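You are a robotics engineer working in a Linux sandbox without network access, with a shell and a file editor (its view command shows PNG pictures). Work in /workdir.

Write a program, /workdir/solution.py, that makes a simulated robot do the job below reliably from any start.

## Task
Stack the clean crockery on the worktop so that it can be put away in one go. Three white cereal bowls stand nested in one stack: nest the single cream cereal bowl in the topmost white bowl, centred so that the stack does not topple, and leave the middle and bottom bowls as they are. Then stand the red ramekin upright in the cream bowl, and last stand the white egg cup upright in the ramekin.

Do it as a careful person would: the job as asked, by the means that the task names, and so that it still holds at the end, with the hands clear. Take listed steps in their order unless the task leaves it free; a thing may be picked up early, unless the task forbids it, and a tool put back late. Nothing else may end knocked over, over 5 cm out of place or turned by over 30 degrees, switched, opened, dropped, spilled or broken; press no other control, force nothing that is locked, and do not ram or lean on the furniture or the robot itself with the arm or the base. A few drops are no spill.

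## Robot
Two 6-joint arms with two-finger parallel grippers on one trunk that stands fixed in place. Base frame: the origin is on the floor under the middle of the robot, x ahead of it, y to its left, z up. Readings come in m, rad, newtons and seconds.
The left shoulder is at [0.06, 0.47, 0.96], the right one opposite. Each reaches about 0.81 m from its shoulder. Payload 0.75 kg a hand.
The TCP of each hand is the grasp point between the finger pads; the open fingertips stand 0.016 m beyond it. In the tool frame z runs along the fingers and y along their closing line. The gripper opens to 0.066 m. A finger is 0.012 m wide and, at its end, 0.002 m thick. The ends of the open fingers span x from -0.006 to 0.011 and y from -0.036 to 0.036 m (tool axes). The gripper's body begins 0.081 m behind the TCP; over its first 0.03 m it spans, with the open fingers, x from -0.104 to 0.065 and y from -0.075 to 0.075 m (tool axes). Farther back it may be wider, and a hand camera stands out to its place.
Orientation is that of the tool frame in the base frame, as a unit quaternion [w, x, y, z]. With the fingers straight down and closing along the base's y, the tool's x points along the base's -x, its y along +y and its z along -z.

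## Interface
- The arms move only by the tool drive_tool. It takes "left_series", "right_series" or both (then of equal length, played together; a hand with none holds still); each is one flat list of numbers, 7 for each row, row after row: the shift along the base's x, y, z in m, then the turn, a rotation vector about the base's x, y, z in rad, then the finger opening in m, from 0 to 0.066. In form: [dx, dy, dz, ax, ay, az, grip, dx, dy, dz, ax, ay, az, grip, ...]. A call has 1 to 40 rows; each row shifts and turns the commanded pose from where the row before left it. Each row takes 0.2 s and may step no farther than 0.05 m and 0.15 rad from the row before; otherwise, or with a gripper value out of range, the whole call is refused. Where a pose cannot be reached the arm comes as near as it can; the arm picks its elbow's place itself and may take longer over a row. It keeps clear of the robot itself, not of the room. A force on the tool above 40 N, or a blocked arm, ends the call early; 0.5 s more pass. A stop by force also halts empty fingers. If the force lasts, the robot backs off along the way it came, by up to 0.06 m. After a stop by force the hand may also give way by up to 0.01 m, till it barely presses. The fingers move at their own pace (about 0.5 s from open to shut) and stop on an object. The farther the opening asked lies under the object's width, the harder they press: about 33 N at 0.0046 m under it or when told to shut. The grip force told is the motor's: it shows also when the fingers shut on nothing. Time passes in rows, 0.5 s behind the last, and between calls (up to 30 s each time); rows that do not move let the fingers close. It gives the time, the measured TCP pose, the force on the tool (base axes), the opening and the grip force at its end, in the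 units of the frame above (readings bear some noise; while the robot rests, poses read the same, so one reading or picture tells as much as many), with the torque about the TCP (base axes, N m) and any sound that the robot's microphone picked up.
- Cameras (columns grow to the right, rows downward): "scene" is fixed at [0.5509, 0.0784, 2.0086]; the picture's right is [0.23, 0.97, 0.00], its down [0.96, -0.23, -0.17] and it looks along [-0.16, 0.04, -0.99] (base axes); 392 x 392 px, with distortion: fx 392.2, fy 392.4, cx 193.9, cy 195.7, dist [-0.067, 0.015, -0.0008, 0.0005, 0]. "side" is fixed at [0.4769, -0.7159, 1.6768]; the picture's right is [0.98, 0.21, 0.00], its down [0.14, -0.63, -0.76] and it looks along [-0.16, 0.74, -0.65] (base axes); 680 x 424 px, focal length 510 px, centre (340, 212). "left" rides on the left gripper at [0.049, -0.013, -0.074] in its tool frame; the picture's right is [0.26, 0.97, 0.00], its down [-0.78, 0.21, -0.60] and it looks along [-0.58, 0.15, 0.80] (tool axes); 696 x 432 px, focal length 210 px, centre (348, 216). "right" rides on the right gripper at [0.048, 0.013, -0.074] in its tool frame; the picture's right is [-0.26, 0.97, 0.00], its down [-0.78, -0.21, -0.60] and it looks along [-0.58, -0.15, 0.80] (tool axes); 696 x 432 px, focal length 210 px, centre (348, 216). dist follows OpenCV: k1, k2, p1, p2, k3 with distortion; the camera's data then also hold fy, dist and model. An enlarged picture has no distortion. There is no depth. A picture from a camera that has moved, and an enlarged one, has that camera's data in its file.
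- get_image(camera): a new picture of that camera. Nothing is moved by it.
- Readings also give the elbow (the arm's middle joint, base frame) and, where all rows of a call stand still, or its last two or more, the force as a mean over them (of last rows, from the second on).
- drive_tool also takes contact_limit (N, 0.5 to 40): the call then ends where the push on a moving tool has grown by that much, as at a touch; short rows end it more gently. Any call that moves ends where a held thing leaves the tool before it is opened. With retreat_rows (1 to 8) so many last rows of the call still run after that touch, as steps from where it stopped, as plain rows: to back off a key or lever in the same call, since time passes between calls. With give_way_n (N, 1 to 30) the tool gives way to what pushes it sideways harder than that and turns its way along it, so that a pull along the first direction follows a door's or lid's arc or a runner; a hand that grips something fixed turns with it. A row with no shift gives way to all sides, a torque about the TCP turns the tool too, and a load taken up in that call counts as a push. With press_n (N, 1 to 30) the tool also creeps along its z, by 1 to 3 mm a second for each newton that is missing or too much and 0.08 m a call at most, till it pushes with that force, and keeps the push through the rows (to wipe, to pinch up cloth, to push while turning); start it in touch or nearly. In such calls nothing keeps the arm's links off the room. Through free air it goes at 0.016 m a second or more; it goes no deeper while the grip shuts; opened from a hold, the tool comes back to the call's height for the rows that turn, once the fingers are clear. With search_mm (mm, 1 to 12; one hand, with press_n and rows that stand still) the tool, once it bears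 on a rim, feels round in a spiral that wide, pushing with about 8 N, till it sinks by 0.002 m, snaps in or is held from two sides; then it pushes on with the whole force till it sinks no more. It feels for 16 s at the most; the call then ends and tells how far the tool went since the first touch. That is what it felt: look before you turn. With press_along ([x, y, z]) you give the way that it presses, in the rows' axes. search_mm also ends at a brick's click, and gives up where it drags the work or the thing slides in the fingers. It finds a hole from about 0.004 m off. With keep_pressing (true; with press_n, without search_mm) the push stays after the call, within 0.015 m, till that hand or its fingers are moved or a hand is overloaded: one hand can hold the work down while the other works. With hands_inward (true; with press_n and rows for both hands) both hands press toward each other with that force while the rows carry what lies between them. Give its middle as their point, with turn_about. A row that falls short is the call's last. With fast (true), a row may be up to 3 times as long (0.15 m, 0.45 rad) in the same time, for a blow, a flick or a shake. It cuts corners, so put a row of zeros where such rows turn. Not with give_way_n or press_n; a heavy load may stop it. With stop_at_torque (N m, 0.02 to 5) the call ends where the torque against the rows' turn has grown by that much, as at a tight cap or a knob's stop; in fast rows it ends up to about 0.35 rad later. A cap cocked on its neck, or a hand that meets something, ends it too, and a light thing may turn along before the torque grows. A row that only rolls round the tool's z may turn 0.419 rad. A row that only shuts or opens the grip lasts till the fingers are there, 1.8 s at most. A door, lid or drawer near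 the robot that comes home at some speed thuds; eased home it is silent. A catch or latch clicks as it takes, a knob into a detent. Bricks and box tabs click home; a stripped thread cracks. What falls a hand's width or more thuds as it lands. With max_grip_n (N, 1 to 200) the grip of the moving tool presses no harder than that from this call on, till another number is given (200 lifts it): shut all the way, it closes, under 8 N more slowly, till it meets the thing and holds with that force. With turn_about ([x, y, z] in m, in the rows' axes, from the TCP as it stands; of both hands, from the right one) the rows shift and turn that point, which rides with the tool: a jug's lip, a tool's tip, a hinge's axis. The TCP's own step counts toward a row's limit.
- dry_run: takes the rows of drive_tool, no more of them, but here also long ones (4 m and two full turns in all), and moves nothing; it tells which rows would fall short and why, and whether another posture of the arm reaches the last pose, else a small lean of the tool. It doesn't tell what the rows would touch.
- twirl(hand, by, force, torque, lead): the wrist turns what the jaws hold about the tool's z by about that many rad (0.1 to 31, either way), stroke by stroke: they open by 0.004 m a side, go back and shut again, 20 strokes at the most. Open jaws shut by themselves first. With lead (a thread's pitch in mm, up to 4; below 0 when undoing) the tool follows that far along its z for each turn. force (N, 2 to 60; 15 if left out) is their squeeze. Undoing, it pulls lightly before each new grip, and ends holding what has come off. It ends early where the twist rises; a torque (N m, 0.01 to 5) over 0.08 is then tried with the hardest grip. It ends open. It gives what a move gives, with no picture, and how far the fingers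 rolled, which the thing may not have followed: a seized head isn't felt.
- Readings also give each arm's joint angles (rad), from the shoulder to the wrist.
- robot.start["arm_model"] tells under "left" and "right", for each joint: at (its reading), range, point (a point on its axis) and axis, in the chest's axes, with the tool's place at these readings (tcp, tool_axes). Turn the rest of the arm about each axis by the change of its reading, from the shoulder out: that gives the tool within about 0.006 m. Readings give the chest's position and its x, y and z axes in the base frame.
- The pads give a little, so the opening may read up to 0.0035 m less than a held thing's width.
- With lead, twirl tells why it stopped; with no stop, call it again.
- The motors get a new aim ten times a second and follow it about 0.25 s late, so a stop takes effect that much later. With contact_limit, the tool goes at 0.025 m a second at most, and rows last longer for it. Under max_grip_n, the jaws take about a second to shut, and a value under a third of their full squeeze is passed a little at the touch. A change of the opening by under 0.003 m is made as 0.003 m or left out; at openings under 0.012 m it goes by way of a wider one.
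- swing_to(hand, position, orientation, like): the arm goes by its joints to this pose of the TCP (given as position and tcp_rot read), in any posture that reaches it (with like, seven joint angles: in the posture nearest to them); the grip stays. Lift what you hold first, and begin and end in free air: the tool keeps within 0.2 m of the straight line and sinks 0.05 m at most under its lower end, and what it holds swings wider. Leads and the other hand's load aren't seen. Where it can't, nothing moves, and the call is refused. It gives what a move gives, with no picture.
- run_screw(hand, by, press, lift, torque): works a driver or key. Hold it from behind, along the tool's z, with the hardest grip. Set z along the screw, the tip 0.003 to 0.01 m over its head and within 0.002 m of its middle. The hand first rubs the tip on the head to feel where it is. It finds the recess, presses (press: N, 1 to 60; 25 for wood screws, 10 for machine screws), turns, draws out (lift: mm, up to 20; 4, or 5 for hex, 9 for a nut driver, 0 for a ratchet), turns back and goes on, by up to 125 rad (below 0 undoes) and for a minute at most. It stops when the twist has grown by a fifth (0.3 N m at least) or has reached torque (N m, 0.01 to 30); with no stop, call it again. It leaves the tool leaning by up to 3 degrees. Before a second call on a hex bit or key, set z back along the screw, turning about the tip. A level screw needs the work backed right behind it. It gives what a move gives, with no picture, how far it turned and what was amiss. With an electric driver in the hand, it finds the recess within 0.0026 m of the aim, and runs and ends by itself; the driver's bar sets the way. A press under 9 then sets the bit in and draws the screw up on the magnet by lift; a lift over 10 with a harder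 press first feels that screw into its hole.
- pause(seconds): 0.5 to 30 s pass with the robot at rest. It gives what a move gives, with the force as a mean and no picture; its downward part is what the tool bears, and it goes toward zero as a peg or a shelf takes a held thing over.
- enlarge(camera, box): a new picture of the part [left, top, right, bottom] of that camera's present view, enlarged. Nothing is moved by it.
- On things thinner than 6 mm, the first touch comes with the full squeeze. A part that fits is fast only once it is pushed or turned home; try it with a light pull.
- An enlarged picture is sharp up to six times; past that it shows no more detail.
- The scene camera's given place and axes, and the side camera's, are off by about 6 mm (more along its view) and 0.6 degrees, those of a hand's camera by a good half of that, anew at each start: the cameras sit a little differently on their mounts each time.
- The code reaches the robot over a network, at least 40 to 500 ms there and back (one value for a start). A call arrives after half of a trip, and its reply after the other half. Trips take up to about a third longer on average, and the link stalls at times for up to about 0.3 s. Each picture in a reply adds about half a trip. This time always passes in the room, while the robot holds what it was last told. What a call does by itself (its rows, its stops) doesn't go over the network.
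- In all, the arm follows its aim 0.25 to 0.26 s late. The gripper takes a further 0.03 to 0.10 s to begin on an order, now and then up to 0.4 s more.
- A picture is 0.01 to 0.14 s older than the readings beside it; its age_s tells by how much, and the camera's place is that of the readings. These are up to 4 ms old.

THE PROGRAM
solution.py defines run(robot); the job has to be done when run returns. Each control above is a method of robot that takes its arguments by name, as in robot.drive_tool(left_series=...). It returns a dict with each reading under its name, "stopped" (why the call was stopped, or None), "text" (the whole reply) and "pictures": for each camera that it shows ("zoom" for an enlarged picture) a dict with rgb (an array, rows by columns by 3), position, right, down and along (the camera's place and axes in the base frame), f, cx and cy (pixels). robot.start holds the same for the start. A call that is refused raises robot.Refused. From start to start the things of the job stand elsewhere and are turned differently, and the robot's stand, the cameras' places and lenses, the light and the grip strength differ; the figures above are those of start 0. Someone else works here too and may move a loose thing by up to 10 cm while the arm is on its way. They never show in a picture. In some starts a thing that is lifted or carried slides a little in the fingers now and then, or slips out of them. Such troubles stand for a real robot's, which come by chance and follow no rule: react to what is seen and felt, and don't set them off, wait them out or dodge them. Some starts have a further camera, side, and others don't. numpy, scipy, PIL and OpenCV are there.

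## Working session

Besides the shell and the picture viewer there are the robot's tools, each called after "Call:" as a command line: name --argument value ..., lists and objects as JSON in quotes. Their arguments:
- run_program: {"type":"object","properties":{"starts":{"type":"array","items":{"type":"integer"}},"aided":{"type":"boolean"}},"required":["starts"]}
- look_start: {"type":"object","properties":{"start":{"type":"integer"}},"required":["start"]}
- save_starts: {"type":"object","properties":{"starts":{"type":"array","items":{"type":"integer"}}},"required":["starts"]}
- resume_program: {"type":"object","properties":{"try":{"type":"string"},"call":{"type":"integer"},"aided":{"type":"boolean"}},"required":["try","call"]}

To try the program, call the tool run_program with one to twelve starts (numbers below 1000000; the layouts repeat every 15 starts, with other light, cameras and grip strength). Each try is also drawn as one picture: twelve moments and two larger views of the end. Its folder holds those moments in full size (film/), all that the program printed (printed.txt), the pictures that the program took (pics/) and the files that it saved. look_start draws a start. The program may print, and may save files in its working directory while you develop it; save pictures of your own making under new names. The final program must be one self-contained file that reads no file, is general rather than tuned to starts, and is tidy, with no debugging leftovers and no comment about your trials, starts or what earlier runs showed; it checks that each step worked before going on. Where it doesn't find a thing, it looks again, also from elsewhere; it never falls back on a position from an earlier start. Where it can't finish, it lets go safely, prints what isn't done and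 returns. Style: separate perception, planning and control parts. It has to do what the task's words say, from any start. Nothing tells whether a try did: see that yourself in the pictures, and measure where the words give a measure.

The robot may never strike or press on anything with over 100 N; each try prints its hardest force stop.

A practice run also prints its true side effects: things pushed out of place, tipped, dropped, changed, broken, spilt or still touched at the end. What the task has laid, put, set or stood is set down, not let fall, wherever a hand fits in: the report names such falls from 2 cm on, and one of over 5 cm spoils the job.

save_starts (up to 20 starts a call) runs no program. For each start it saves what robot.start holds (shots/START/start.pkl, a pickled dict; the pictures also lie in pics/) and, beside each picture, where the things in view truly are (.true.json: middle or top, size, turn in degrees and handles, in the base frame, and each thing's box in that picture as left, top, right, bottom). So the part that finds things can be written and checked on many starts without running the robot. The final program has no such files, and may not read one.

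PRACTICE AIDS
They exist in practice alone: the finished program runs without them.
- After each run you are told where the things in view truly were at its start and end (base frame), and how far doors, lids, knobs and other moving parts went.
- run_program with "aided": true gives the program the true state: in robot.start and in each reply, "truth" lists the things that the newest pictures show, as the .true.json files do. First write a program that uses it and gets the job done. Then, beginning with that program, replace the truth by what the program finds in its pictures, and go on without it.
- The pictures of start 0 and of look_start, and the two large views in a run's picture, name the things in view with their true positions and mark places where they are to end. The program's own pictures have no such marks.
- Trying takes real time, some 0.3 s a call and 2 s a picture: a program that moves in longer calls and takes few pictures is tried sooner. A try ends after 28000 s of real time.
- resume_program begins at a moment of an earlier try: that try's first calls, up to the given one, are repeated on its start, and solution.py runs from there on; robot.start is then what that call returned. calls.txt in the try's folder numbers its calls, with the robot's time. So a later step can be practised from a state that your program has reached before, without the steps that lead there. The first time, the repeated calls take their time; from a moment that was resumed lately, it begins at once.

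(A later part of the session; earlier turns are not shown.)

```bash
cd /workdir && cat src/c_vision.py src/d_survey.py
```

```text
# ---------------------------------------------------------------- perception: fitting outlines

LIGHT_ON_DARK, RED, ANY_CONTRAST, FAINT = range(4)


class View:
    """A picture and its camera. The camera's frame has x right, y down and z along the view."""

    def __init__(self, picture):
        self.rgb = np.asarray(picture["rgb"], np.float32)
        self.smooth = cv2.GaussianBlur(self.rgb, (0, 0), 0.8)
        axes = np.column_stack([picture[k] for k in ("right", "down", "along")])
        self.pose = Pose(np.array(picture["position"], float), Rotation.from_matrix(axes).as_matrix())
        self.f = np.array([picture["f"], picture.get("fy", picture["f"])], float)
        self.centre = np.array([picture["cx"], picture["cy"]], float) - 0.5
        self.dist = np.array(picture.get("dist", np.zeros(5)), float)
        self.size = np.array(self.rgb.shape[1::-1])
        self.hidden = np.zeros(self.rgb.shape[:2], np.uint8)
        self.blurs = {}

    def blurred(self, blur):
        """The blurred picture, and its falls to the right and downward."""
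        if blur not in self.blurs:
            image = cv2.GaussianBlur(self.rgb, (0, 0), blur)
            self.blurs[blur] = image, [cv2.Sobel(image, cv2.CV_32F, *order, scale=-blur / 8) for order in ((1, 0), (0, 1))]
        return self.blurs[blur]

    def pixels(self, points):
        """Where points of the camera's frame show."""
        xy = points[..., :2] / np.maximum(points[..., 2:], 0.004)
        if self.dist.any():
            k1, k2, p1, p2, k3 = self.dist[:5]
            x, y = np.clip(xy[..., 0], -1.2, 1.2), np.clip(xy[..., 1], -1.2, 1.2)
            r2 = x * x + y * y
            gain = 1 + r2 * (k1 + r2 * (k2 + r2 * k3))
            xy = np.stack([x * gain + 2 * p1 * x * y + p2 * (r2 + 2 * x * x),
                           y * gain + 2 * p2 * x * y + p1 * (r2 + 2 * y * y)], -1)
        return xy * self.f + self.centre

    def project(self, points):
        return self.pixels(self.pose.inward(points))

    def shows(self, pixels):
        inside = np.all((pixels > 2) & (pixels < self.size - 3), axis=-1)
        at = np.clip(pixels + 0.5, 0, self.size - 1).astype(int)
        return inside & (self.hidden[at[..., 1], at[..., 0]] == 0)

    def sample(self, pixels, image=None):
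        grid = pixels.reshape(len(pixels), -1, 2).astype(np.float32)
        image = self.smooth if image is None else image
        values = cv2.remap(image, grid, None, cv2.INTER_LINEAR, borderMode=cv2.BORDER_REPLICATE)
        return values.reshape(pixels.shape[:-1] + (-1,))

    def hide_fingers(self, mount, gap):
        for piece in (FINGER_BLADE, FINGER_ROOT, FINGER_BASE):
            for points in on_fingers(piece, gap):
                outline = np.clip(self.pixels(mount.inward(points)), -5000, 5000).astype(np.int32)
                cv2.fillConvexPoly(self.hidden, cv2.convexHull(outline), 1)
        self.hidden = cv2.dilate(self.hidden, np.ones((7, 7), np.uint8))


@dataclass
class Outline:
    """The visible edges of a thing, in its own frame."""
    points: np.ndarray
    normals: np.ndarray
    kinds: np.ndarray

    def where(self, keep):
        return Outline(self.points[keep], self.normals[keep], self.kinds[keep])


def outline_of(name, camera, poses, spacing):
    """The edges that a camera sees of one thing among others, each with the contrast to be expected."""
    shape, pose = SHAPES[name], poses[name]
    eye = pose.inward(camera.p)
    points, normals = shape.contour(eye, spacing)
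    seam = np.zeros(len(points), bool)
    if shape.red_to is not None:
        outer = (np.sum(points[:, :2] * normals[:, :2], axis=1) > 0) & (points[:, 2] < shape.height - 0.0003)
        ring = circle(*shape.red_to, int(2 * np.pi * shape.red_to[0] / spacing))
        inward = unit(np.cross(np.cross(UP, ring), eye - ring)) * -np.sign(eye[2] - shape.height)
        points, normals = np.r_[points[outer], ring], np.r_[normals[outer], inward]
        seam = np.arange(len(points)) >= outer.sum()
    world = pose.outward(points)
    steps = np.arange(0.002, 0.17, 0.002)[:, None]
    sight = unit(camera.p - world)[:, None]
    clear = np.ones(len(points), bool)
    backed = np.zeros(len(points), bool)
    for other, other_pose in poses.items():
        depth = SHAPES[other].distance(other_pose.inward(world[:, None] + sight * np.r_[steps, -steps]))
        clear &= depth[:, :len(steps)].min(1, initial=1) > -0.0002
        if other == name or shape.red_to is None:
            backed |= depth[:, len(steps):].min(1, initial=1) < -0.0004
    kinds = np.where(backed & ~seam, ANY_CONTRAST, LIGHT_ON_DARK if shape.red_to is None else RED)
    return Outline(points, normals, kinds).where(clear)


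def image_edges(view, points, normals):
    """Pixels and unit normals in the picture of edge points given in the camera's frame."""
    pixels = view.pixels(points)
    tangents = unit(np.cross(normals, points))
    along = unit(view.pixels(points + 1e-4 * tangents) - pixels)
    across = np.c_[along[:, 1], -along[:, 0]]
    outward = view.pixels(points + 1e-4 * normals) - pixels
    return pixels, across * np.sign(np.sum(across * outward, axis=1))[:, None]


def edge_strength(falls, levels, kinds):
    """How much of an edge (0 to 1) a fall of colour per pixel is, for the kind of edge expected."""
    kinds = kinds.reshape((-1,) + (1,) * (falls.ndim - 2))
    either = np.abs(falls.mean(-1)) + np.abs(falls[..., 0] - falls[..., 2]) / 3
    fall = np.select([kinds == LIGHT_ON_DARK, kinds == RED, kinds == ANY_CONTRAST],
                     [falls[..., 0], 1.5 * (falls[..., 0] - falls[..., 1]), 2 * either], 4 * either)
    return np.maximum(fall, 0) / (np.maximum(fall, 0) + 3 + 0.06 * levels)


def find_edges(view, pixels, across, kinds, reach):
    """For each point, the offset along its normal to the likeliest edge, and that edge's strength."""
    step = 0.5
    offsets = np.arange(-reach - 2 * step, reach + 2.5 * step, step)
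    lines = pixels[:, None] + offsets[:, None] * across[:, None]
    aside = across[:, None, ::-1] * [1.2, -1.2]
    colours = (view.sample(lines) + view.sample(lines + aside) + view.sample(lines - aside)) / 3
    falls = (colours[:, :-2] - colours[:, 2:]) / (2 * step)
    offsets = offsets[1:-1]
    strength = edge_strength(falls, colours.mean((1, 2))[:, None], kinds) * view.shows(lines[:, 1:-1])
    before, middle, after = strength[:, :-2], strength[:, 1:-1], strength[:, 2:]
    peaks = middle * ((middle >= before) & (middle > after))
    best = np.argmax(peaks ** 2 * np.exp(-0.5 * (offsets[1:-1] / reach) ** 2), axis=1)
    rows = np.arange(len(best))
    a, b, c = before[rows, best], middle[rows, best], after[rows, best]
    fine = np.clip(0.5 * (a - c) / np.minimum(a - 2 * b + c, -1e-6), -0.5, 0.5)
    return offsets[best + 1] + step * fine, peaks[rows, best]


def shift_scores(view, points, normals, kinds, shifts, blur):
    """How well an outline (camera's frame) meets the picture's edges after each of many shifts."""
    image, slopes = view.blurred(blur)
    across = image_edges(view, points, normals)[1]
    scores = []
    for batch in np.array_split(shifts, 1 + len(shifts) // 2000):
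        pixels = view.pixels(points[:, None] + batch)
        falls = sum(view.sample(pixels, slope) * across[:, k, None, None] for k, slope in enumerate(slopes))
        strength = edge_strength(falls, view.sample(pixels, image).mean(-1), kinds)
        scores.append(np.where(view.shows(pixels), strength, 0.2).mean(0))
    return np.concatenate(scores)


def distinct_best(scores, places, apart, count):
    """Indices of the best few scores whose places lie so far apart."""
    scores, chosen = scores.copy(), []
    while len(chosen) < count and scores.max(initial=-np.inf) > -np.inf:
        chosen.append(np.argmax(scores))
        scores[np.linalg.norm(places - places[chosen[-1]], axis=1) < apart] = -np.inf
    return chosen


def best_shifts(view, points, normals, kinds, shifts, blur, count, costs=0.0):
    scores = shift_scores(view, points, normals, kinds, shifts, blur) - costs
    return shifts[distinct_best(scores, view.pixels(points.mean(0) + shifts), 3 * blur, count)]


def nudged(pose, change, pivot):
    """The pose after a shift and a turn (six numbers) about a point."""
    rotation = turn(change[3:])
    return Pose(pivot + change[:3] + rotation @ (pose.p - pivot), rotation @ pose.R)


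def change_between(pose, start, lever):
    """The shift and turn about a point of the body (lever, in its frame) that lead from start to pose."""
    return np.r_[pose.outward(lever) - start.outward(lever), turn_vector(pose.R @ start.R.T)]


def doubt(shift, tilt, height=None):
    """Standard deviations of a pose: in m sideways and in height, and in degrees."""
    return np.array([shift, shift, shift if height is None else height] + [np.radians(tilt)] * 3)


CAMERA = "camera"


@dataclass
class Fit:
    """Poses of the camera and the things, and for each thing how well the picture bears it out."""
    poses: dict
    support: dict = field(default_factory=dict)
    seen: dict = field(default_factory=dict)


class Fitter:
    """Adjusts the poses of a camera and of things till the things' outlines lie on a picture's edges.

    beliefs holds the expected pose of the camera and of each thing, doubts their standard deviations.
    A held thing moves with the camera."""
    EDGE_NOISE = 2.0

    def __init__(self, view, beliefs, doubts, held=None, camera_lever=np.zeros(3)):
        self.view, self.beliefs, self.doubts, self.held = view, beliefs, doubts, held
        self.levers = {name: SHAPES[name].height * UP for name in beliefs if name != CAMERA}
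        self.levers[CAMERA] = camera_lever

    def in_camera(self, poses, name):
        camera = self.beliefs[CAMERA] if name == self.held else poses[CAMERA]
        return camera.inverse() @ poses[name]

    def outline(self, poses, name, pitch=4.0):
        local = {n: self.in_camera(poses, n) for n in poses if n != CAMERA}
        distance = np.linalg.norm(local[name].outward(self.levers[name]))
        outline = outline_of(name, Pose(np.zeros(3)), local, max(pitch * distance / self.view.f[0], 0.0015))
        return outline.where(local[name].outward(outline.points)[:, 2] > 0.015)

    def measure(self, poses, name, outline, reach):
        local = self.in_camera(poses, name)
        points = local.outward(outline.points)
        pixels, across = image_edges(self.view, points, outline.normals @ local.R.T)
        keep = self.view.shows(pixels)
        if keep.sum() < 8:
            return None
        offsets, strength = find_edges(self.view, pixels[keep], across[keep], outline.kinds[keep], reach)
        return outline.where(keep), pixels[keep] + offsets[:, None] * across[keep], across[keep], offsets, strength

    def refine(self, poses, names, reaches):
        poses = dict(poses)
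        blocks = [CAMERA] + list(names)
        stiffness = 1 / np.concatenate([self.doubts[b] for b in blocks]) ** 2
        for reach in reaches:
            found = {name: self.measure(poses, name, self.outline(poses, name), reach) for name in names}
            for _ in range(3):
                drift = np.concatenate([change_between(poses[b], self.beliefs[b], self.levers[b]) for b in blocks])
                matrix, pull = np.diag(stiffness), -stiffness * drift
                for name, edges in found.items():
                    if edges is not None:
                        slopes, errors, weights = self.linearise(poses, name, edges, blocks, reach)
                        matrix += (slopes.T * weights) @ slopes
                        pull += (slopes.T * weights) @ errors
                for block, change in zip(blocks, np.linalg.solve(matrix, pull).reshape(-1, 6)):
                    poses[block] = nudged(poses[block], change, poses[block].outward(self.levers[block]))
        return poses

    def linearise(self, poses, name, edges, blocks, reach):
        outline, targets, across, _, strength = edges
        camera = self.beliefs[CAMERA] if name == self.held else poses[CAMERA]
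        world = poses[name].outward(outline.points)
        pixels = self.view.pixels(camera.inward(world))
        errors = np.sum((targets - pixels) * across, axis=1)
        slope = np.column_stack([np.sum((self.view.pixels(camera.inward(world + step)) - pixels) * across, axis=1)
                                 for step in 1e-5 * np.eye(3)]) / 1e-5
        slopes = np.zeros((len(world), len(blocks), 6))
        for block, sign in ((name, 1), (CAMERA, 0 if name == self.held else -1)):
            arm = world - poses[block].outward(self.levers[block])
            slopes[:, blocks.index(block)] = sign * np.c_[slope, np.cross(arm, slope)]
        trust = np.clip(strength / 0.6, 0, 1) ** 2 * np.where(outline.kinds == ANY_CONTRAST, 0.25, 1.0)
        weights = trust / (1 + (errors / (0.25 * reach)) ** 2) ** 2 / self.EDGE_NOISE ** 2
        return slopes.reshape(len(world), -1), errors, weights

    def judge(self, poses, names):
        fit = Fit(poses)
        for name in names:
            edges = self.measure(poses, name, self.outline(poses, name), 3.0)
            fit.support[name], fit.seen[name] = 0.0, 0.0
            if edges is not None:
                outline, _, _, offsets, strength = edges
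                weights = np.where(outline.kinds == ANY_CONTRAST, 0.25, 1.0)
                good = np.clip((strength - 0.15) / 0.25, 0, 1) * np.clip(2.2 - np.abs(offsets), 0, 1)
                fit.support[name], fit.seen[name] = float(good @ weights / weights.sum()), float(weights.sum())
        return fit

    def search(self, poses, name, moving, span):
        """Finds a thing that may lie up to span (m) from where it is expected, by moving it or the camera."""
        outline = self.outline(poses, name, pitch=6.0)
        local = self.in_camera(poses, name)
        points, normals = local.outward(outline.points), outline.normals @ local.R.T
        shown = self.view.shows(self.view.pixels(points))
        if shown.sum() < 8:
            return self.judge(poses, [name])
        near = np.linalg.norm(np.clip(self.view.pixels(points), 0, self.view.size) - self.view.pixels(points), axis=1) < 40
        middle = points[shown].mean(0)
        blur = 2.5
        step = 1.3 * blur * middle[2] / self.view.f[0]
        side = np.arange(-int(span / step), int(span / step) + 1) * step
        depth = np.linspace(-1, 1, 7) * min(0.6 * span, 0.02)
        sight = unit(middle)
        grid = np.stack(np.meshgrid(side, side, depth), -1).reshape(-1, 3)
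        shifts = grid[np.linalg.norm(grid, axis=1) <= span] @ turn_onto(UP, sight).T
        costs = 0.05 * np.sum(shifts ** 2, axis=1) / span ** 2
        fits = []
        for shift in best_shifts(self.view, points[near], normals[near], outline.kinds[near], shifts, blur, 3, costs):
            camera = self.beliefs[CAMERA] if name == self.held else poses[CAMERA]
            moved = poses[moving].shifted(camera.R @ shift * (-1 if moving == CAMERA else 1))
            fits.append(self.judge(self.refine({**poses, moving: moved}, [name], (9, 6, 4, 3)), [name]))
            if fits[-1].support[name] > 0.85:
                break
        return max(fits, key=lambda fit: fit.support[name] * fit.seen[name] / (fit.seen[name] + 10))


def finger_outline(mount, gap, nearest):
    """Points along the fingers' edges from the tips back to tool z = nearest, with normals, in the tool's frame."""
    points, tangents = [], []
    for edge in FINGER_EDGES:
        for corners in on_fingers(edge, gap):
            for a, b in zip(corners[:-1], corners[1:]):
                count = max(1, int(np.linalg.norm(b - a) / 0.0015))
                points.append(a + (np.arange(count)[:, None] + 0.5) / count * (b - a))
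                tangents.append(np.tile(unit(b - a), (count, 1)))
    points, tangents = np.concatenate(points), np.concatenate(tangents)
    keep = points[:, 2] > nearest
    return points[keep], unit(np.cross(tangents, points - mount.p))[keep]


def refine_mount(shots, nominal, mount, reaches):
    """Adjusts a hand camera's pose on its tool till the fingers' edges match. Returns it with the share that do."""
    stiffness = 1 / doubt(0.005, 0.4) ** 2
    for reach in reaches:
        matrix = np.diag(stiffness)
        pull = -stiffness * change_between(mount, nominal, np.zeros(3))
        matches = []
        for view, gap in shots:
            points, normals = finger_outline(mount, gap, -0.06)
            pixels, across = image_edges(view, mount.inward(points), normals @ mount.R)
            offsets, strength = find_edges(view, pixels, across, np.full(len(points), FAINT), reach)
            slopes = np.column_stack([
                np.sum((view.pixels(nudged(mount, step, mount.p).inward(points)) - pixels) * across, axis=1)
                for step in 1e-5 * np.eye(6)]) / 1e-5
            scale = 0.08 / np.linalg.norm(points - mount.p, axis=1)
            weights = (strength / (1 + (offsets / scale / (0.4 * reach)) ** 2) / scale / 1.5) ** 2
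            matrix += (slopes.T * weights) @ slopes
            pull += (slopes.T * weights) @ offsets
            matches.append((np.clip(strength / 0.5, 0, 1) * np.clip(2 - np.abs(offsets) / scale, 0, 1))[view.shows(pixels)])
        mount = nudged(mount, np.linalg.solve(matrix, pull), mount.p)
    return mount, float(np.concatenate(matches).mean())


def calibrate_mount(shots, nominal):
    """Where a hand's camera truly sits, from pictures of its empty fingers, given as (view, gap).
    The tips give the line of sight; the near parts of the fingers give the distance along it."""
    view, gap = shots[-1]

    def candidates(mount, nearest, shifts, count, costs=0.0):
        points, normals = finger_outline(mount, gap, nearest)
        found = best_shifts(view, mount.inward(points), normals @ mount.R, np.full(len(points), FAINT), shifts, 1.7, count, costs)
        return [mount.shifted(-mount.R @ shift) for shift in found]

    side, depth = np.arange(-0.012, 0.0121, 0.001), np.arange(-0.016, 0.0161, 0.002)
    box = np.stack(np.meshgrid(side, side, depth), -1).reshape(-1, 3)
    fits = []
    for rough in candidates(nominal, -0.02, box, 4, 0.02 * np.sum((box / [0.008, 0.008, 0.012]) ** 2, axis=1)):
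        rough = refine_mount(shots, nominal, rough, (9, 7, 5, 4))[0]
        line = np.arange(-0.008, 0.008, 0.0003)[:, None] * unit(rough.inward(0.016 * UP))
        fits += [refine_mount(shots, nominal, mount, (7, 6, 5, 4, 3, 3)) for mount in candidates(rough, -0.06, line, 1)]
    return max(fits, key=lambda fit: fit[1])


# ---------------------------------------------------------------- perception: finding things

WORK_AREA = ((0.22, 0.82), (-0.66, 0.54))
LEAST_SUPPORT = {STACK: 0.5, BOWL: 0.65, RAMEKIN: 0.5, EGG_CUP: 0.8}


def likely_places(view, name, count, area=WORK_AREA):
    """The places on the worktop where the outline of an upright thing best meets a picture's edges."""
    shape, tile, step = SHAPES[name], 0.12, 0.004
    side = np.arange(-tile / 2, tile / 2, step)
    shifts = np.stack(np.meshgrid(side, side, [0.0]), -1).reshape(-1, 3)
    places, scores = [np.zeros((0, 3))], [np.zeros(0)]
    for x, y in itertools.product(*(np.arange(low + tile / 2, high, tile) for low, high in area)):
        pose = Pose(np.array([x, y, WORKTOP]))
        local = view.pose.inverse() @ pose
        shown = view.shows(view.pixels(local.p + shifts @ view.pose.R + shape.height * local.axis))
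        if local.p[2] < 0.08 or not shown.any():
            continue
        outline = outline_of(name, view.pose, {name: pose}, shape.radius / 5)
        outline = outline.where(outline.kinds != ANY_CONTRAST)
        blur = np.clip(np.round(1.6 * step * view.f[0] / local.p[2]) / 2, 1.0, 4.0)
        places.append(pose.p + shifts[shown])
        scores.append(shift_scores(view, local.outward(outline.points), outline.normals @ local.R.T, outline.kinds,
                                   shifts[shown] @ view.pose.R, blur))
    places, scores = np.concatenate(places), np.concatenate(scores)
    return [Pose(place) for place in places[distinct_best(scores, places, shape.radius, count)]]


def colours_on(view, pose, radius, height):
    pixels = view.project(pose.outward(circle(radius, height, 48)))
    return view.sample(pixels[view.shows(pixels)][:, None])[:, 0] if view.shows(pixels).any() else np.zeros((1, 3))


def inside_colour(view, name, pose):
    shape = SHAPES[name]
    return np.median(colours_on(view, pose, 0.75 * shape.radius, shape.height), axis=0)


def warmth(colour):
    return (colour[..., 0] - colour[..., 2]) / (colour[..., 0] + colour[..., 2] + 10)


def redness(colour):
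    return (colour[..., 0] - colour[..., 1]) / (colour[..., 0] + 10)


def surroundings(view, name, pose):
    """The colours just outside a thing's silhouette."""
    outline = outline_of(name, view.pose, {name: pose}, SHAPES[name].radius / 5)
    hull = cv2.convexHull(view.project(pose.outward(outline.points)).astype(np.float32))[:, 0]
    margin = 0.014 * view.f[0] / np.linalg.norm(pose.p - view.pose.p)
    pixels = hull + margin * unit(hull - hull.mean(0))
    return view.sample(pixels[:, None])[:, 0]


def fit_standing(view, name, pose, others, reaches):
    """Fits an upright thing on the worktop to a fixed camera's picture."""
    fitter = Fitter(view, {CAMERA: view.pose, **others, name: pose}, {CAMERA: doubt(1e-4, 0.01), name: doubt(0.01, 0.2, 0.002)})
    fit = fitter.judge(fitter.refine(fitter.beliefs, [name], reaches), [name])
    return Pose(np.r_[fit.poses[name].p[:2], pose.p[2]]), fit.support[name]


def looks_like(view, name, pose):
    """Whether the colours at a fitted place suit the thing: white or cream against the neutral worktop, or a red wall."""
    inside, around = inside_colour(view, name, pose), np.median(surroundings(view, name, pose), axis=0)
    if name == RAMEKIN:
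        wall = np.concatenate([colours_on(view, pose, SHAPES[name].radius - 0.001, z) for z in (0.043, 0.03, 0.015)])
        return np.percentile(redness(wall), 80) > redness(inside) + 0.1
    if name == EGG_CUP:
        return abs(warmth(inside) - warmth(around)) < 0.08 and warmth(around) < 0.24
    return inside.mean() > 1.2 * around.mean()


def find_things(view, names, known, area=WORK_AREA):
    """Finds the named things upright on the worktop, away from the known ones. Gives their poses and support."""
    found = {}
    for name in sorted(names, key=lambda n: -SHAPES[n].radius):
        taken = {**known, **{n: pose for n, (pose, _) in found.items()}}
        options = []
        for place in likely_places(view, name, 10 if name == EGG_CUP else 4, area):
            if any(np.linalg.norm((place.p - pose.p)[:2]) < SHAPES[name].radius + SHAPES[n].radius - 0.015
                   for n, pose in taken.items()):
                continue
            scale = view.f[0] / np.linalg.norm(place.p - view.pose.p) / 350
            pose, support = fit_standing(view, name, place, taken, np.maximum(np.array([3.0, 2.0, 1.0]) * scale, 2))
            if support > LEAST_SUPPORT[name] and looks_like(view, name, pose):
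                options.append((pose, support))
        options.sort(key=lambda option: -option[1])
        if name == STACK and BOWL in names:
            options = sorted(options[:2], key=lambda option: warmth(inside_colour(view, name, option[0])))
        if options:
            found[name] = options[0]
    if STACK in names and BOWL in names:
        warmths = [warmth(inside_colour(view, name, found[name][0])) for name in (STACK, BOWL) if name in found]
        if len(warmths) < 2 or warmths[1] < warmths[0] + 0.04:
            found = {name: entry for name, entry in found.items() if name not in (STACK, BOWL)}
    return found
```

```bash
cd /workdir && cat src/e_plan.py
```

```text
# ---------------------------------------------------------------- planning

NEAR, HOVER = 0.035, 0.085
YAWS = spins(2, np.radians(np.arange(0, 360, 10)))
SEAT_HEIGHT = {STACK: 3 * NEST_PITCH, BOWL: 0.0155, RAMEKIN: 0.008}


def seat_on(name, pose):
    """Where the foot of the next thing comes to stand."""
    return Pose(pose.outward(SEAT_HEIGHT[name] * UP), pose.R)


@dataclass(frozen=True)
class Grasp:
    """The tool's pose in a thing's frame, and the way by which the fingers come and go."""
    tool: Pose
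    way: np.ndarray
    opening: float
    release: float
    droop: np.ndarray
    cost: float

    def turned(self, R):
        return replace(self, tool=Pose(np.zeros(3), R) @ self.tool, way=R @ self.way, droop=R @ self.droop)

    def at(self, place, distance=0.0):
        return self.tool.shifted(place + distance * self.way)

    def loaded(self):
        """The tool's pose in the thing's frame once the thing hangs in the fingers."""
        return nudged(self.tool, np.r_[0, 0, 0, -self.droop], self.tool.outward(FINGER_TIP))


def tool_at(tip, closing, pointing):
    R = np.column_stack([np.cross(closing, pointing), closing, pointing])
    return Pose(tip - R @ FINGER_TIP, R)


def rim_grasps(shape, depths, droop):
    """Pinches of the wall, with the fingers skewed along it by various angles."""
    top = np.argmax(shape.line[:, 1])

    def mid_wall(height):
        faces = (shape.line[:top], shape.line[:top:-1])
        return np.array([np.mean([np.interp(height, f[:, 1], f[:, 0]) for f in faces]), 0, height])

    along = np.array([0.0, 1.0, 0.0])
    for depth, sign, skew in itertools.product(depths, (1, -1), np.radians(np.arange(-50, 51, 10))):
        tip = mid_wall(shape.height - depth)
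        way = unit(mid_wall(shape.height - 0.004) - tip)
        tool = tool_at(tip + 0.3 * depth * np.tan(skew) * along, sign * np.cross(along, way),
                       np.sin(skew) * along - np.cos(skew) * way)
        yield Grasp(tool, way, 0.034, 0.014, -droop * along, 2.5 * skew ** 2 + 250 * (max(depths) - depth))


def cup_grasps(shape, depth):
    """Grasps across the cup, with the fingers leaning by various angles."""
    for lean in np.radians(np.arange(-55, 56, 5)):
        tip = np.array([0.006 * np.sin(lean), 0, shape.height - depth * (0.4 + 0.6 * np.cos(lean))])
        tool = tool_at(tip, np.array([0.0, 1.0, 0.0]), np.array([np.sin(lean), 0, -np.cos(lean)]))
        yield Grasp(tool, UP, OPEN, 0.06, np.zeros(3), 1.2 * lean ** 2)


GRASPS = {
    BOWL: list(rim_grasps(SHAPES[BOWL], [0.018, 0.015], np.radians(4.5))),
    RAMEKIN: list(rim_grasps(SHAPES[RAMEKIN], [0.02, 0.017, 0.014, 0.011], np.radians(-2))),
    EGG_CUP: list(cup_grasps(SHAPES[EGG_CUP], 0.02)),
}


def clearance(points, things):
    """Distance of each point from the worktop and the things."""
    room = points[..., 2] - WORKTOP
    for name, pose in things.items():
        room = np.minimum(room, SHAPES[name].distance(pose.inward(points)))
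    return room


def crowding(room, least, ample):
    """0 with ample room, rising to 4 with the least that will do, infinite below that."""
    share = np.min((room - least) / (ample - least), axis=-1)
    return np.where(share >= 0, 4 * np.maximum(1 - share, 0) ** 2, np.inf)


def view_cost(name, tool, mount):
    """A camera that looks flat over the rim sees little of it."""
    ray = tool.outward(mount.p) - SHAPES[name].height * UP
    return 1.5 * max(0.0, 1 - np.arcsin(unit(ray)[2]) / np.radians(35))


def reach_costs(arm, tool, place, lifts):
    """For each yaw of a tool pose about a place: the strain there, and the lean needed at those lifts above it."""
    p, R = arm.as_read_many(place + YAWS @ tool.p, YAWS @ tool.R)
    cost = arm.kinematics.strain(p, R)
    for lift, allowed in lifts:
        lean = arm.kinematics.lean_needed(p + YAWS @ lift, R)
        cost += 0.3 * arm.kinematics.strain(p + YAWS @ lift, turn(lean) @ R) + (np.linalg.norm(lean, axis=1) / allowed) ** 2
    return cost


def pick_costs(arm, name, grasp, things):
    """The cost of taking a thing by a grasp at each yaw."""
    place, others = things[name].p, {n: p for n, p in things.items() if n != name}
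    cost = reach_costs(arm, grasp.tool, place, [(NEAR * grasp.way, 0.1), (HOVER * grasp.way, 0.4)])
    able = np.isfinite(cost)
    if able.any():
        points = place + grasp.tool.outward(hand_skin(grasp.opening)[::2]) @ np.swapaxes(YAWS[able], 1, 2)
        unknown = np.maximum(place[0] + SHAPES[name].radius + 0.03 - points[..., 0], points[..., 2] - WORKTOP - 0.1)
        room = np.minimum(clearance(points, others), np.maximum(unknown, 0.012))
        cost[able] += crowding(np.minimum(room, np.maximum(points[..., 2] - WORKTOP, 0) * 2), 0.008, 0.03)
    return cost


def place_costs(arm, tool, release, seat, pile):
    """The cost of setting a thing on a seat at each yaw, with the tool at that pose in the thing's frame."""
    skin = hand_skin(release)
    back = FINGER_TIP[2] - skin[:, 2]
    room = clearance(seat.p + tool.outward(skin), pile)
    tight = crowding(room, 0.04 * back, 0.005 + 0.1 * back)
    return tight + reach_costs(arm, tool, seat.p, [(NEAR * UP, 0.15), (HOVER * UP, 0.3)])


@dataclass(frozen=True)
class Plan:
    cost: float
    arm: object = None
    grasp: Grasp = None
    end_grasp: Grasp = None


def plan_transfer(arms, name, things, seat, shunned=()):
    """The cheapest arm and grasp to take a thing from where it stands and set it on a seat."""
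    others = {n: p for n, p in things.items() if n != name}
    best = Plan(np.inf)
    for arm, grasp in itertools.product(arms, sorted(GRASPS[name], key=lambda g: g.cost)):
        cost = grasp.cost + view_cost(name, grasp.tool, arm.mount)
        if cost >= best.cost:
            continue
        placing = place_costs(arm, grasp.loaded(), grasp.release, seat, others)
        if cost + placing.min() >= best.cost:
            continue
        picking = pick_costs(arm, name, grasp, things)
        rolls = [arm.kinematics.angles(p + YAWS @ grasp.tool.p, YAWS @ grasp.tool.R)[:, 5] for p in (things[name].p, seat.p)]
        present = arm.kinematics.angles_at(arm.read)[5]
        total = (cost + (picking + 0.05 * np.abs(rolls[0] - present))[:, None] + placing
                 + 0.1 * np.abs(rolls[0][:, None] - rolls[1]))
        start, end = np.unravel_index(np.argmin(total), total.shape)
        if total[start, end] < best.cost:
            best = Plan(total[start, end], arm, grasp.turned(YAWS[start]), grasp.turned(YAWS[end]))
    return best


def straight_path(start, goal):
    return [start.towards(goal, share) for share in np.linspace(0, 1, 5)]


def joint_path(kinematics, poses):
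    """Closely spaced poses through the given ones, with all joints turning evenly between them."""
    angles = [kinematics.angles_at(pose) for pose in poses]
    path = [poses[0]]
    for a, b in zip(angles, angles[1:]):
        path += [kinematics.pose(a + share * (b - a)) for share in np.linspace(0, 1, int(np.abs(b - a).max() / 0.04) + 2)[1:]]
    return path


def plan_route(arm, goal, skin, things, level):
    """A way of the tool to a goal (as the arm reads it) on which these points of the tool's frame stay clear.
    Without a level the way is direct if it can be; else it crosses at that height or above."""
    start, best, least = arm.read, None, np.inf
    lowest = max(start.p[2], goal.p[2], level or 0)
    for height in ([None] if level is None else []) + list(lowest + np.array([0, 0.025, 0.05, 0.09, 0.14])):
        corners = [] if height is None else [Pose(np.r_[pose.p[:2], height], pose.R) for pose in (start, goal)]
        path = joint_path(arm.kinematics, [start] + [arm.kinematics.within_reach(c) for c in corners] + [goal])
        room = clearance(np.array([arm.as_true(pose).outward(skin) for pose in path]), things).min(1)
        gone = np.r_[0, np.cumsum([np.linalg.norm(b.p - a.p) for a, b in zip(path, path[1:])])]
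        need = np.minimum(0.035, np.minimum(room[0] + 0.2 * gone, room[-1] + 0.2 * (gone[-1] - gone)))
        lack = np.max(need - room)
        if lack < least - 0.002:
            best, least = path, lack
        if lack < 0.006:
            break
    return best


def paced(path, step, swing):
    """The poses of a path row by row, easing in and out, with at most that step (m) and swing (rad) a row."""
    spans = [max(np.linalg.norm(b.p - a.p) / step, np.linalg.norm(turn_vector(b.R @ a.R.T)) / swing, 1e-6)
             for a, b in zip(path, path[1:])]
    gone = np.r_[0, np.cumsum(spans)]
    count = int(np.ceil(gone[-1])) + (2 if gone[-1] > 1.5 else 0)
    speeds = np.minimum(np.minimum(np.arange(1, count + 1), np.arange(count, 0, -1)), 2.5)
    while gone[-1] * speeds.max() / speeds.sum() > 1.05:
        speeds = np.insert(speeds, len(speeds) // 2, 2.5)
    places = np.interp(np.cumsum(speeds) / speeds.sum() * gone[-1], gone, np.arange(len(path)))
    index = np.minimum(places.astype(int), len(path) - 2)
    return [path[0]] + [path[i].towards(path[i + 1], place - i) for i, place in zip(index, places)]
```

```bash
cd /workdir && cat src/f_arm.py src/g_job.py dev/suffix.py
```

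```text
# ---------------------------------------------------------------- control: one arm

class Setback(Exception):
    """A step did not work out."""


class Arm:
    """An arm: its readings, what its camera has shown of their error, what it holds, and its moves."""
    BRISK, CAREFUL, SLOW = (0.04, 0.13), (0.022, 0.09), (0.007, 0.04)
    SLACK = np.radians([0.05, 1.0, 0.55, 0.15, 0.4, 0.15])
    NEGLIGIBLE = np.radians([0.05, 0.08, 0.15, 0.3, 0.3, 0.4])

    def __init__(self, robot, side):
        self.robot, self.side, self.kinematics = robot, side, Kinematics(side)
        self.note(robot.start)
        self.opening, self.command, self.last_sense = OPEN, self.read, np.zeros(6)
        self.given_mount = self.mount = self.read.inverse() @ View(robot.start["pictures"][side]).pose
        self.rise, self.twist, self.checked_at = 0.0, np.eye(3), None
        self.held, self.grip = None, None

    def note(self, reply):
        w, x, y, z = reply[self.side + "_tcp_rot"]
        self.read = Pose(np.array(reply[self.side + "_position"], float), Rotation.from_quat([x, y, z, w]).as_matrix())
        self.gap = reply[self.side + "_finger_gap"]

    def heading(self, p):
        ray = p - self.kinematics.shoulder
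        return spins(2, np.arctan2(ray[..., 1], ray[..., 0]))

    def error_turn(self, p):
        """The hand's turn against its reading. It swings round the shoulder with the arm."""
        return self.heading(p) @ self.twist @ np.swapaxes(self.heading(p), -1, -2)

    def as_true(self, read):
        return Pose(read.p + self.rise * UP, self.error_turn(read.p) @ read.R)

    def as_read_many(self, p, R):
        return p - self.rise * UP, np.swapaxes(self.error_turn(p), -1, -2) @ R

    def as_read(self, pose):
        return self.kinematics.within_reach(Pose(*self.as_read_many(pose.p, pose.R)))

    @property
    def pose(self):
        return self.as_true(self.read)

    def correct(self, tool):
        """Takes over the height and tilt of the tool as a picture showed them."""
        self.rise = tool.p[2] - self.read.p[2]
        self.twist = self.heading(self.read.p).T @ tool.R @ self.read.R.T @ self.heading(self.read.p)
        self.checked_at = self.read

    def doubt(self):
        """How far the tool may have strayed from its corrected reading since the last picture."""
        if self.checked_at is None:
            return doubt(0.015, 4.0, 0.005)
        gone = np.linalg.norm(self.read.p - self.checked_at.p)
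        turned = np.linalg.norm(turn_vector(self.read.R @ self.checked_at.R.T))
        return doubt(0.0015 + 0.06 * gone + 0.003 * turned, min(0.7 + 8 * gone + 1.5 * turned, 3.0),
                     min(0.001 + 0.015 * gone + 0.002 * turned, 0.005))

    def picture(self):
        view = View(self.robot.get_image(camera=self.side)["pictures"][self.side])
        self.read = view.pose @ self.given_mount.inverse()
        return view

    def drive(self, commands):
        """Leads the commanded pose through these poses."""
        rows = []
        for command in commands:
            change = change_between(command, self.command, np.zeros(3))
            parts = int(max(np.linalg.norm(change[:3]) / 0.049, np.linalg.norm(change[3:]) / 0.148)) + 1
            rows += [[*change / parts, self.opening]] * parts
            self.command = command
        for first in range(0, len(rows), 40):
            reply = self.robot.drive_tool(**{self.side + "_series": np.ravel(rows[first:first + 40]).tolist()})
            self.note(reply)
            if reply["stopped"]:
                self.command, self.last_sense = self.read, np.zeros(6)
                raise Setback(f"the {self.side} arm stopped: {reply['stopped']}")

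    def follow(self, path, pace):
        """Follows a path from the present reading. Before a joint reverses, the command takes up its slack."""
        angles = [self.kinematics.angles_at(pose) for pose in paced(path, *pace)]
        lead = self.kinematics.angles_at(self.command) - angles[0]
        reached, commands = angles[0], []
        for present, coming in zip(angles, angles[1:] + angles[-1:]):
            turning = np.abs(coming - reached) > self.NEGLIGIBLE
            sense = np.where(turning, np.sign(coming - reached), self.last_sense)
            commands.append(self.kinematics.pose(present + lead + (sense - self.last_sense) * self.SLACK))
            lead, self.last_sense = lead + (sense - self.last_sense) * self.SLACK, sense
            reached = np.where(turning, coming, reached)
        self.drive(commands + commands[-1:])

    def settle(self, target, tolerance):
        """Makes up for what the soft joints leave undone of a move."""
        for _ in range(6):
            error = change_between(target, self.read, np.zeros(3))
            if np.linalg.norm(error[:3]) < tolerance and np.linalg.norm(error[3:]) < 0.012 + 6 * tolerance:
                break
            self.follow(straight_path(self.read, target), self.SLOW)

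    def move(self, goal, pace, tolerance):
        target = self.as_read(goal)
        self.follow(straight_path(self.read, target), pace)
        self.settle(target, tolerance)

    def travel(self, goal, things, level=None):
        """Goes to a pose by a way clear of the things."""
        skin = hand_skin(max(self.gap, self.opening))[::3]
        if self.held:
            skin = np.r_[skin, self.grip.outward(SHAPES[self.held].skin(0.02))]
        target = self.as_read(goal)
        path = plan_route(self, target, skin, {n: p for n, p in things.items() if n != self.held}, level)
        self.follow(path, self.CAREFUL if self.held else self.BRISK)
        self.settle(target, 0.008)

    def set_fingers(self, opening):
        self.opening = opening
        self.drive([self.command] * 3)


# ---------------------------------------------------------------- control: the job

ORDER = [STACK, BOWL, RAMEKIN, EGG_CUP]
REST_LEVEL = 1.16


class Job:
    def __init__(self, robot):
        self.robot = robot
        self.arms = [Arm(robot, side) for side in ("left", "right")]
        self.things = {}
        self.pile = [STACK]

    def fixed_view(self, camera):
        return View(self.robot.get_image(camera=camera)["pictures"][camera])

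    def calibrate(self, arm):
        shots = [(View(self.robot.start["pictures"][arm.side]), arm.gap)]
        arm.mount, score = calibrate_mount(shots, arm.given_mount)

    def rest(self, arm, bearing=0.3):
        goal = arm.as_true(arm.kinematics.rest_pose(bearing))
        if np.linalg.norm(goal.p - arm.pose.p) > 0.02:
            arm.travel(goal, self.things, REST_LEVEL)

    def survey(self, names):
        known = {n: p for n, p in self.things.items() if n not in names}
        found = find_things(self.fixed_view("scene"), names, known)
        self.things.update({n: pose for n, (pose, _) in found.items()})

    def fitter(self, arm, view, doubts):
        beliefs = {CAMERA: arm.pose @ arm.mount, **self.things}
        if arm.held:
            beliefs[arm.held] = arm.pose @ arm.grip
        doubts = {CAMERA: arm.doubt(), **{n: doubt(0.0003, 0.2) for n in self.things}, **doubts}
        return Fitter(view, beliefs, doubts, arm.held, arm.mount.inward(np.zeros(3)))

    def look(self, arm):
        view = arm.picture()
        view.hide_fingers(arm.mount, arm.gap)
        return view

    def locate(self, arm, view, group, span):
        """Finds a group of stacked things in a hand's picture; corrects the hand's tilt and the group's place."""
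        fitter = self.fitter(arm, view, {CAMERA: np.maximum(arm.doubt(), doubt(span / 3, 0, 0))})
        names = group[::-1][:2]
        fit = fitter.judge(fitter.refine(fitter.beliefs, names, (8, 6, 4, 3)), names)
        if fit.support[names[0]] < 0.8:
            wide = fitter.search(fitter.beliefs, names[0], CAMERA, span)
            wide = fitter.judge(fitter.refine(wide.poses, names, (4, 3)), names)
            fit = max(fit, wide, key=lambda f: f.support[names[0]])
        if fit.support[names[0]] < 0.6 or fit.seen[names[0]] < 15:
            return False
        tool = fit.poses[CAMERA] @ arm.mount.inverse()
        aside = (arm.pose.p - tool.p) * [1, 1, 0]
        self.things.update({name: self.things[name].shifted(aside) for name in group})
        arm.correct(tool)
        return True

    def check_hold(self, arm, view, loose):
        """Measures how the held thing sits in the fingers."""
        name = arm.held
        fitter = self.fitter(arm, view, {name: doubt(0.004, 6) if loose else doubt(0.0015, 2)})
        fit = fitter.judge(fitter.refine(fitter.beliefs, [name], (12, 8, 6, 4, 3) if loose else (6, 4, 3)), [name])
        if fit.support[name] < 0.7:
            fit = max(fit, fitter.search(fitter.beliefs, name, name, 0.02), key=lambda f: f.support[name])
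        if fit.support[name] < 0.5:
            return False
        arm.grip = arm.pose.inverse() @ fit.poses[name]
        return True

    def pick(self, plan, name, seat):
        arm, grasp = plan.arm, plan.grasp
        arm.opening = grasp.opening
        arm.travel(grasp.at(self.things[name].p, HOVER), self.things, REST_LEVEL - 0.04)
        if not self.locate(arm, self.look(arm), [name], 0.04):
            raise Setback(f"the {name} is not where it was")
        for distance in (NEAR, 0.0):
            for _ in range(4):
                arm.move(grasp.at(self.things[name].p, distance), arm.CAREFUL if distance else arm.SLOW, 0.0015)
                if not self.locate(arm, self.look(arm), [name], 0.015):
                    raise Setback(f"the {name} is not where it was")
                if np.linalg.norm(grasp.at(self.things[name].p, distance).p - arm.pose.p) < (0.004 if distance else 0.002):
                    break
        arm.held, arm.grip = name, arm.pose.inverse() @ self.things[name]
        arm.set_fingers(0.0)
        self.check_hold(arm, self.look(arm), True)
        arm.move(arm.pose.shifted(NEAR * UP), arm.SLOW, 0.01)
        if not self.check_hold(arm, self.look(arm), True):
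            raise Setback(f"the {name} is not in the hand")

    def holding_pose(self, arm, plan, seat, height):
        """The tool's pose that holds the thing upright at a height above its seat, turned as planned."""
        tool = arm.grip.inverse()
        turned = plan.end_grasp.tool.R @ tool.R.T
        yaw = spins(2, np.arctan2(turned[1, 0] - turned[0, 1], turned[0, 0] + turned[1, 1]))
        return Pose(seat.p + height * UP, yaw) @ tool

    def place(self, plan, name):
        arm, below = plan.arm, self.pile[-1]

        def goal(height):
            return self.holding_pose(arm, plan, seat_on(below, self.things[below]), height)

        arm.travel(goal(HOVER + 0.01), self.things)
        span = 0.035
        for height, tolerance in ((HOVER + 0.01, 0.008), (0.055, 0.004), (0.025, 0.003), (0.012, 0.002), (0.003, 0.002)):
            for _ in range(4):
                if span < 0.03:
                    arm.move(goal(height), arm.SLOW, tolerance * 0.6)
                view = self.look(arm)
                self.check_hold(arm, view, span > 0.03)
                self.locate(arm, view, self.pile, span)
                span = 0.012
                if np.linalg.norm(goal(height).p - arm.pose.p) < tolerance:
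                    break
        self.things[name] = arm.pose @ arm.grip
        arm.set_fingers(plan.grasp.release)
        arm.held = None
        self.things[name] = seat_on(below, self.things[below])
        self.pile.append(name)
        self.look(arm)
        arm.move(arm.pose.shifted(NEAR * plan.end_grasp.way), arm.SLOW, 0.01)
        self.locate(arm, self.look(arm), self.pile, 0.012)
        arm.move(arm.pose.shifted(0.04 * UP), arm.CAREFUL, 0.01)
        self.locate(arm, self.look(arm), self.pile, 0.012)

    def do(self):
        for arm in self.arms:
            self.calibrate(arm)
            self.rest(arm)
        self.survey(ORDER)
        for name in ORDER[1:]:
            seat = seat_on(self.pile[-1], self.things[self.pile[-1]])
            plan = plan_transfer(self.arms, name, self.things, seat)
            for arm in self.arms:
                if arm is not plan.arm:
                    self.rest(arm)
            self.pick(plan, name, seat)
            self.place(plan, name)
        for arm in self.arms:
            self.rest(arm)


def run(robot):
    Job(robot).do()


# ======== development logging
import pickle as _pickle, time as _time, traceback as _tb
np.set_printoptions(precision=1, suppress=True, linewidth=220)
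_D = dict(n=0, ims=[], truth=[], t=0.0, fits=[], log=[], cases=[], moves=[])
def _log(*a): _D['log'].append(' '.join(str(x) for x in a))
class _Rec:
    def __init__(s, robot): s.r = robot; s.log = [('start', {}, dict(robot.start))]; s.start = robot.start; s.Refused = robot.Refused
    def __getattr__(s, n):
        def f(**k):
            r = getattr(s.r, n)(**k); q = dict(r)
            if q.get('pictures'):
                q['pictures'] = {c: {**p, 'rgb': cv2.imencode('.png', np.asarray(p['rgb']))[1]} for c, p in q['pictures'].items()}
                _D['truth'] = r.get('truth', []); _D['n'] += 1
            _D['t'] = r.get('time', _D['t']); _D['call'] = len(s.log)
            s.log.append((n, k, q))
            if n == 'drive_tool':
                h = 'left' if 'left_series' in k else 'right'; rows = np.reshape(k[h + '_series'], (-1, 7))
                _log(f"   #{len(s.log)-1} t{_D['t']:.0f} {h[0]} rows {len(rows)} d", rows[:, :3].sum(0) * 1e3, np.degrees(rows[:, 3:6].sum(0)), 'g%.0f' % (rows[-1, 6] * 1e3), '->', np.array(r[h + '_position']) * 1e3,
                     'gap %.1f f %.0f' % (r[h + '_finger_gap'] * 1e3, r[h + '_finger_force']), 'F', np.round(r[h + '_ft_force']), r['stopped'] or '', [x + ':' + str(r[x]) for x in r if 'reach' in x or 'sound' in x or 'heard' in x] or '')
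            return r
        return f
def _truth(name):
    for t in _D['truth']:
        if 'foot_top_z' in t and t['name'] == {BOWL: 'cereal bowl'}.get(name, name): return t
def _tr(name):
    t = _truth(name)
    return '' if not t else f"TRUE {np.array(t['centre'])*1e3} tilt {t['tilt']}"
def _draw(F, fit, names, text):
    v = np.clip(F.view.rgb[:, :, ::-1], 0, 255).astype(np.uint8).copy()
    cs, _ = cv2.findContours(F.view.hidden, cv2.RETR_LIST, cv2.CHAIN_APPROX_NONE); cv2.drawContours(v, cs, -1, (255, 128, 0), 1)
    for n in names:
        o = F.outline(fit.poses, n, 6.0); u = F.view.pixels(F.in_camera(fit.poses, n).outward(o.points)); k = F.view.shows(u)
        for p, kk in zip(u[k], o.kinds[k]): cv2.circle(v, tuple((p * 16).astype(int)), 16, [(0, 255, 0), (255, 255, 0), (255, 0, 255)][kk], -1, cv2.LINE_AA, 4)
    cv2.putText(v, text, (5, 425), 0, 0.6, (0, 255, 255), 2)
    return v
def _patch(cls, name):
    def deco(f):
        old = getattr(cls, name)
        setattr(cls, name, lambda *a, **k: f(old, *a, **k))
    return deco
@_patch(Fitter, 'judge')
def _(old, s, poses, names):
    fit = old(s, poses, names); _D['fits'].append((s, fit, list(names))); return fit
def _best(name):
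    c = [x for x in _D['fits'] if x[2][0] == name]
    return max(c, key=lambda x: (x[1].support[name], len(x[2]))) if c else None
def _save(tag, name):
    b = _best(name)
    if b:
        s = ' '.join(f'{n[:5]} {b[1].support[n]:.2f}/{b[1].seen[n]:.0f}' for n in b[2])
        cv2.imwrite(f"f{_D['n']:03d}_{tag}.jpg", _draw(*b, f"{_D['n']} {tag} {s}"), [1, 88])
        return s + f" fits {len(_D['fits'])}"
def _case(kind, s, arm, a):
    st = {k: ((v.p, v.R) if isinstance(v, Pose) else v) for k, v in vars(arm).items() if k in ('side', 'read', 'gap', 'mount', 'rise', 'twist', 'checked_at', 'held', 'grip')}
    _D['cases'].append((kind, _D['n'], _D['call'], st, {n: (p.p, p.R) for n, p in s.things.items()}, list(s.pile), [list(x) if isinstance(x, list) else x for x in a]))
@_patch(Arm, 'follow')
def _(old, s, path, pace):
    K = s.kinematics; a = K.angles_at(path[0]); b = K.angles_at(path[-1]); s0 = s.last_sense
    old(s, path, pace)
    _D['moves'].append((s.side, s.held, a, b, K.angles_at(s.read), s0, s.last_sense, K.angles_at(s.command), path[-1].p - path[0].p, s.read.p - path[-1].p))
    _D['log'][-1] = _D['log'][-1].split(' d ')[0] + f" want {(path[-1].p - path[0].p) * 1e3} miss {(s.read.p - path[-1].p) * 1e3} " + _D['log'][-1].split('->')[1]
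@_patch(Job, 'locate')
def _(old, s, arm, view, group, *a, **k):
    _case('locate', s, arm, (group,) + a)
    _D['fits'] = []; was = s.things[group[-1]].p; ok = old(s, arm, view, group, *a, **k); p = s.things[group[-1]]
    _log(f"P{_D['n']} locate", ok, _save('loc', group[-1]), 'centre', p.outward(SHAPES[group[-1]].height / 2 * UP) * 1e3, 'moved', (p.p - was) * 1e3, 'rise %.1f' % (arm.rise * 1e3), 'twist', np.degrees(turn_vector(arm.twist)), _tr(group[-1]))
    return ok
@_patch(Job, 'check_hold')
def _(old, s, arm, view, *a, **k):
    _case('check_hold', s, arm, a)
    _D['fits'] = []; was = arm.grip; name = arm.held; ok = old(s, arm, view, *a, **k); p = arm.pose @ arm.grip
    c = change_between(arm.grip, was, was.inward(FINGER_TIP))
    _log(f"P{_D['n']} hold", ok, _save('hold', name), 'centre', p.outward(SHAPES[name].height / 2 * UP) * 1e3, 'tilt %.1f' % np.degrees(p.tilt), 'slid', c[:3] * 1e3, np.degrees(c[3:]), 'tip', arm.grip.inward(FINGER_TIP)[2:] * 1e3, _tr(name))
    return ok
@_patch(Job, 'pick')
def _(old, s, plan, name, *a, **k):
    g = plan.grasp
    print(f"t{_D['t']:.0f} PICK {name} {plan.arm.side} cost {plan.cost:.1f} depth {(SHAPES[name].height - g.tool.outward(FINGER_TIP)[2]) * 1e3:.0f} skew {np.degrees(np.arcsin(-g.tool.R[:, 0] @ g.way)):.0f}")
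    return old(s, plan, name, *a, **k)
_run, _print = run, print
def print(*a):
    _print(*a); _log('>>', *a)
def run(robot):
    rec = _Rec(robot); t0 = _time.process_time()
    try:
        _run(rec)
    except Exception:
        print(_tb.format_exc())
    print(f"end t{_D['t']:.0f} calls {len(rec.log)} pictures {_D['n']} cpu {_time.process_time() - t0:.0f}")
    _pickle.dump((_D['cases'], _D['moves']), open('cases.pkl', 'wb')); _pickle.dump(rec.log, open('log.pkl', 'wb')); open('dev.txt', 'w').write('\n'.join(_D['log']) + '\n')
```

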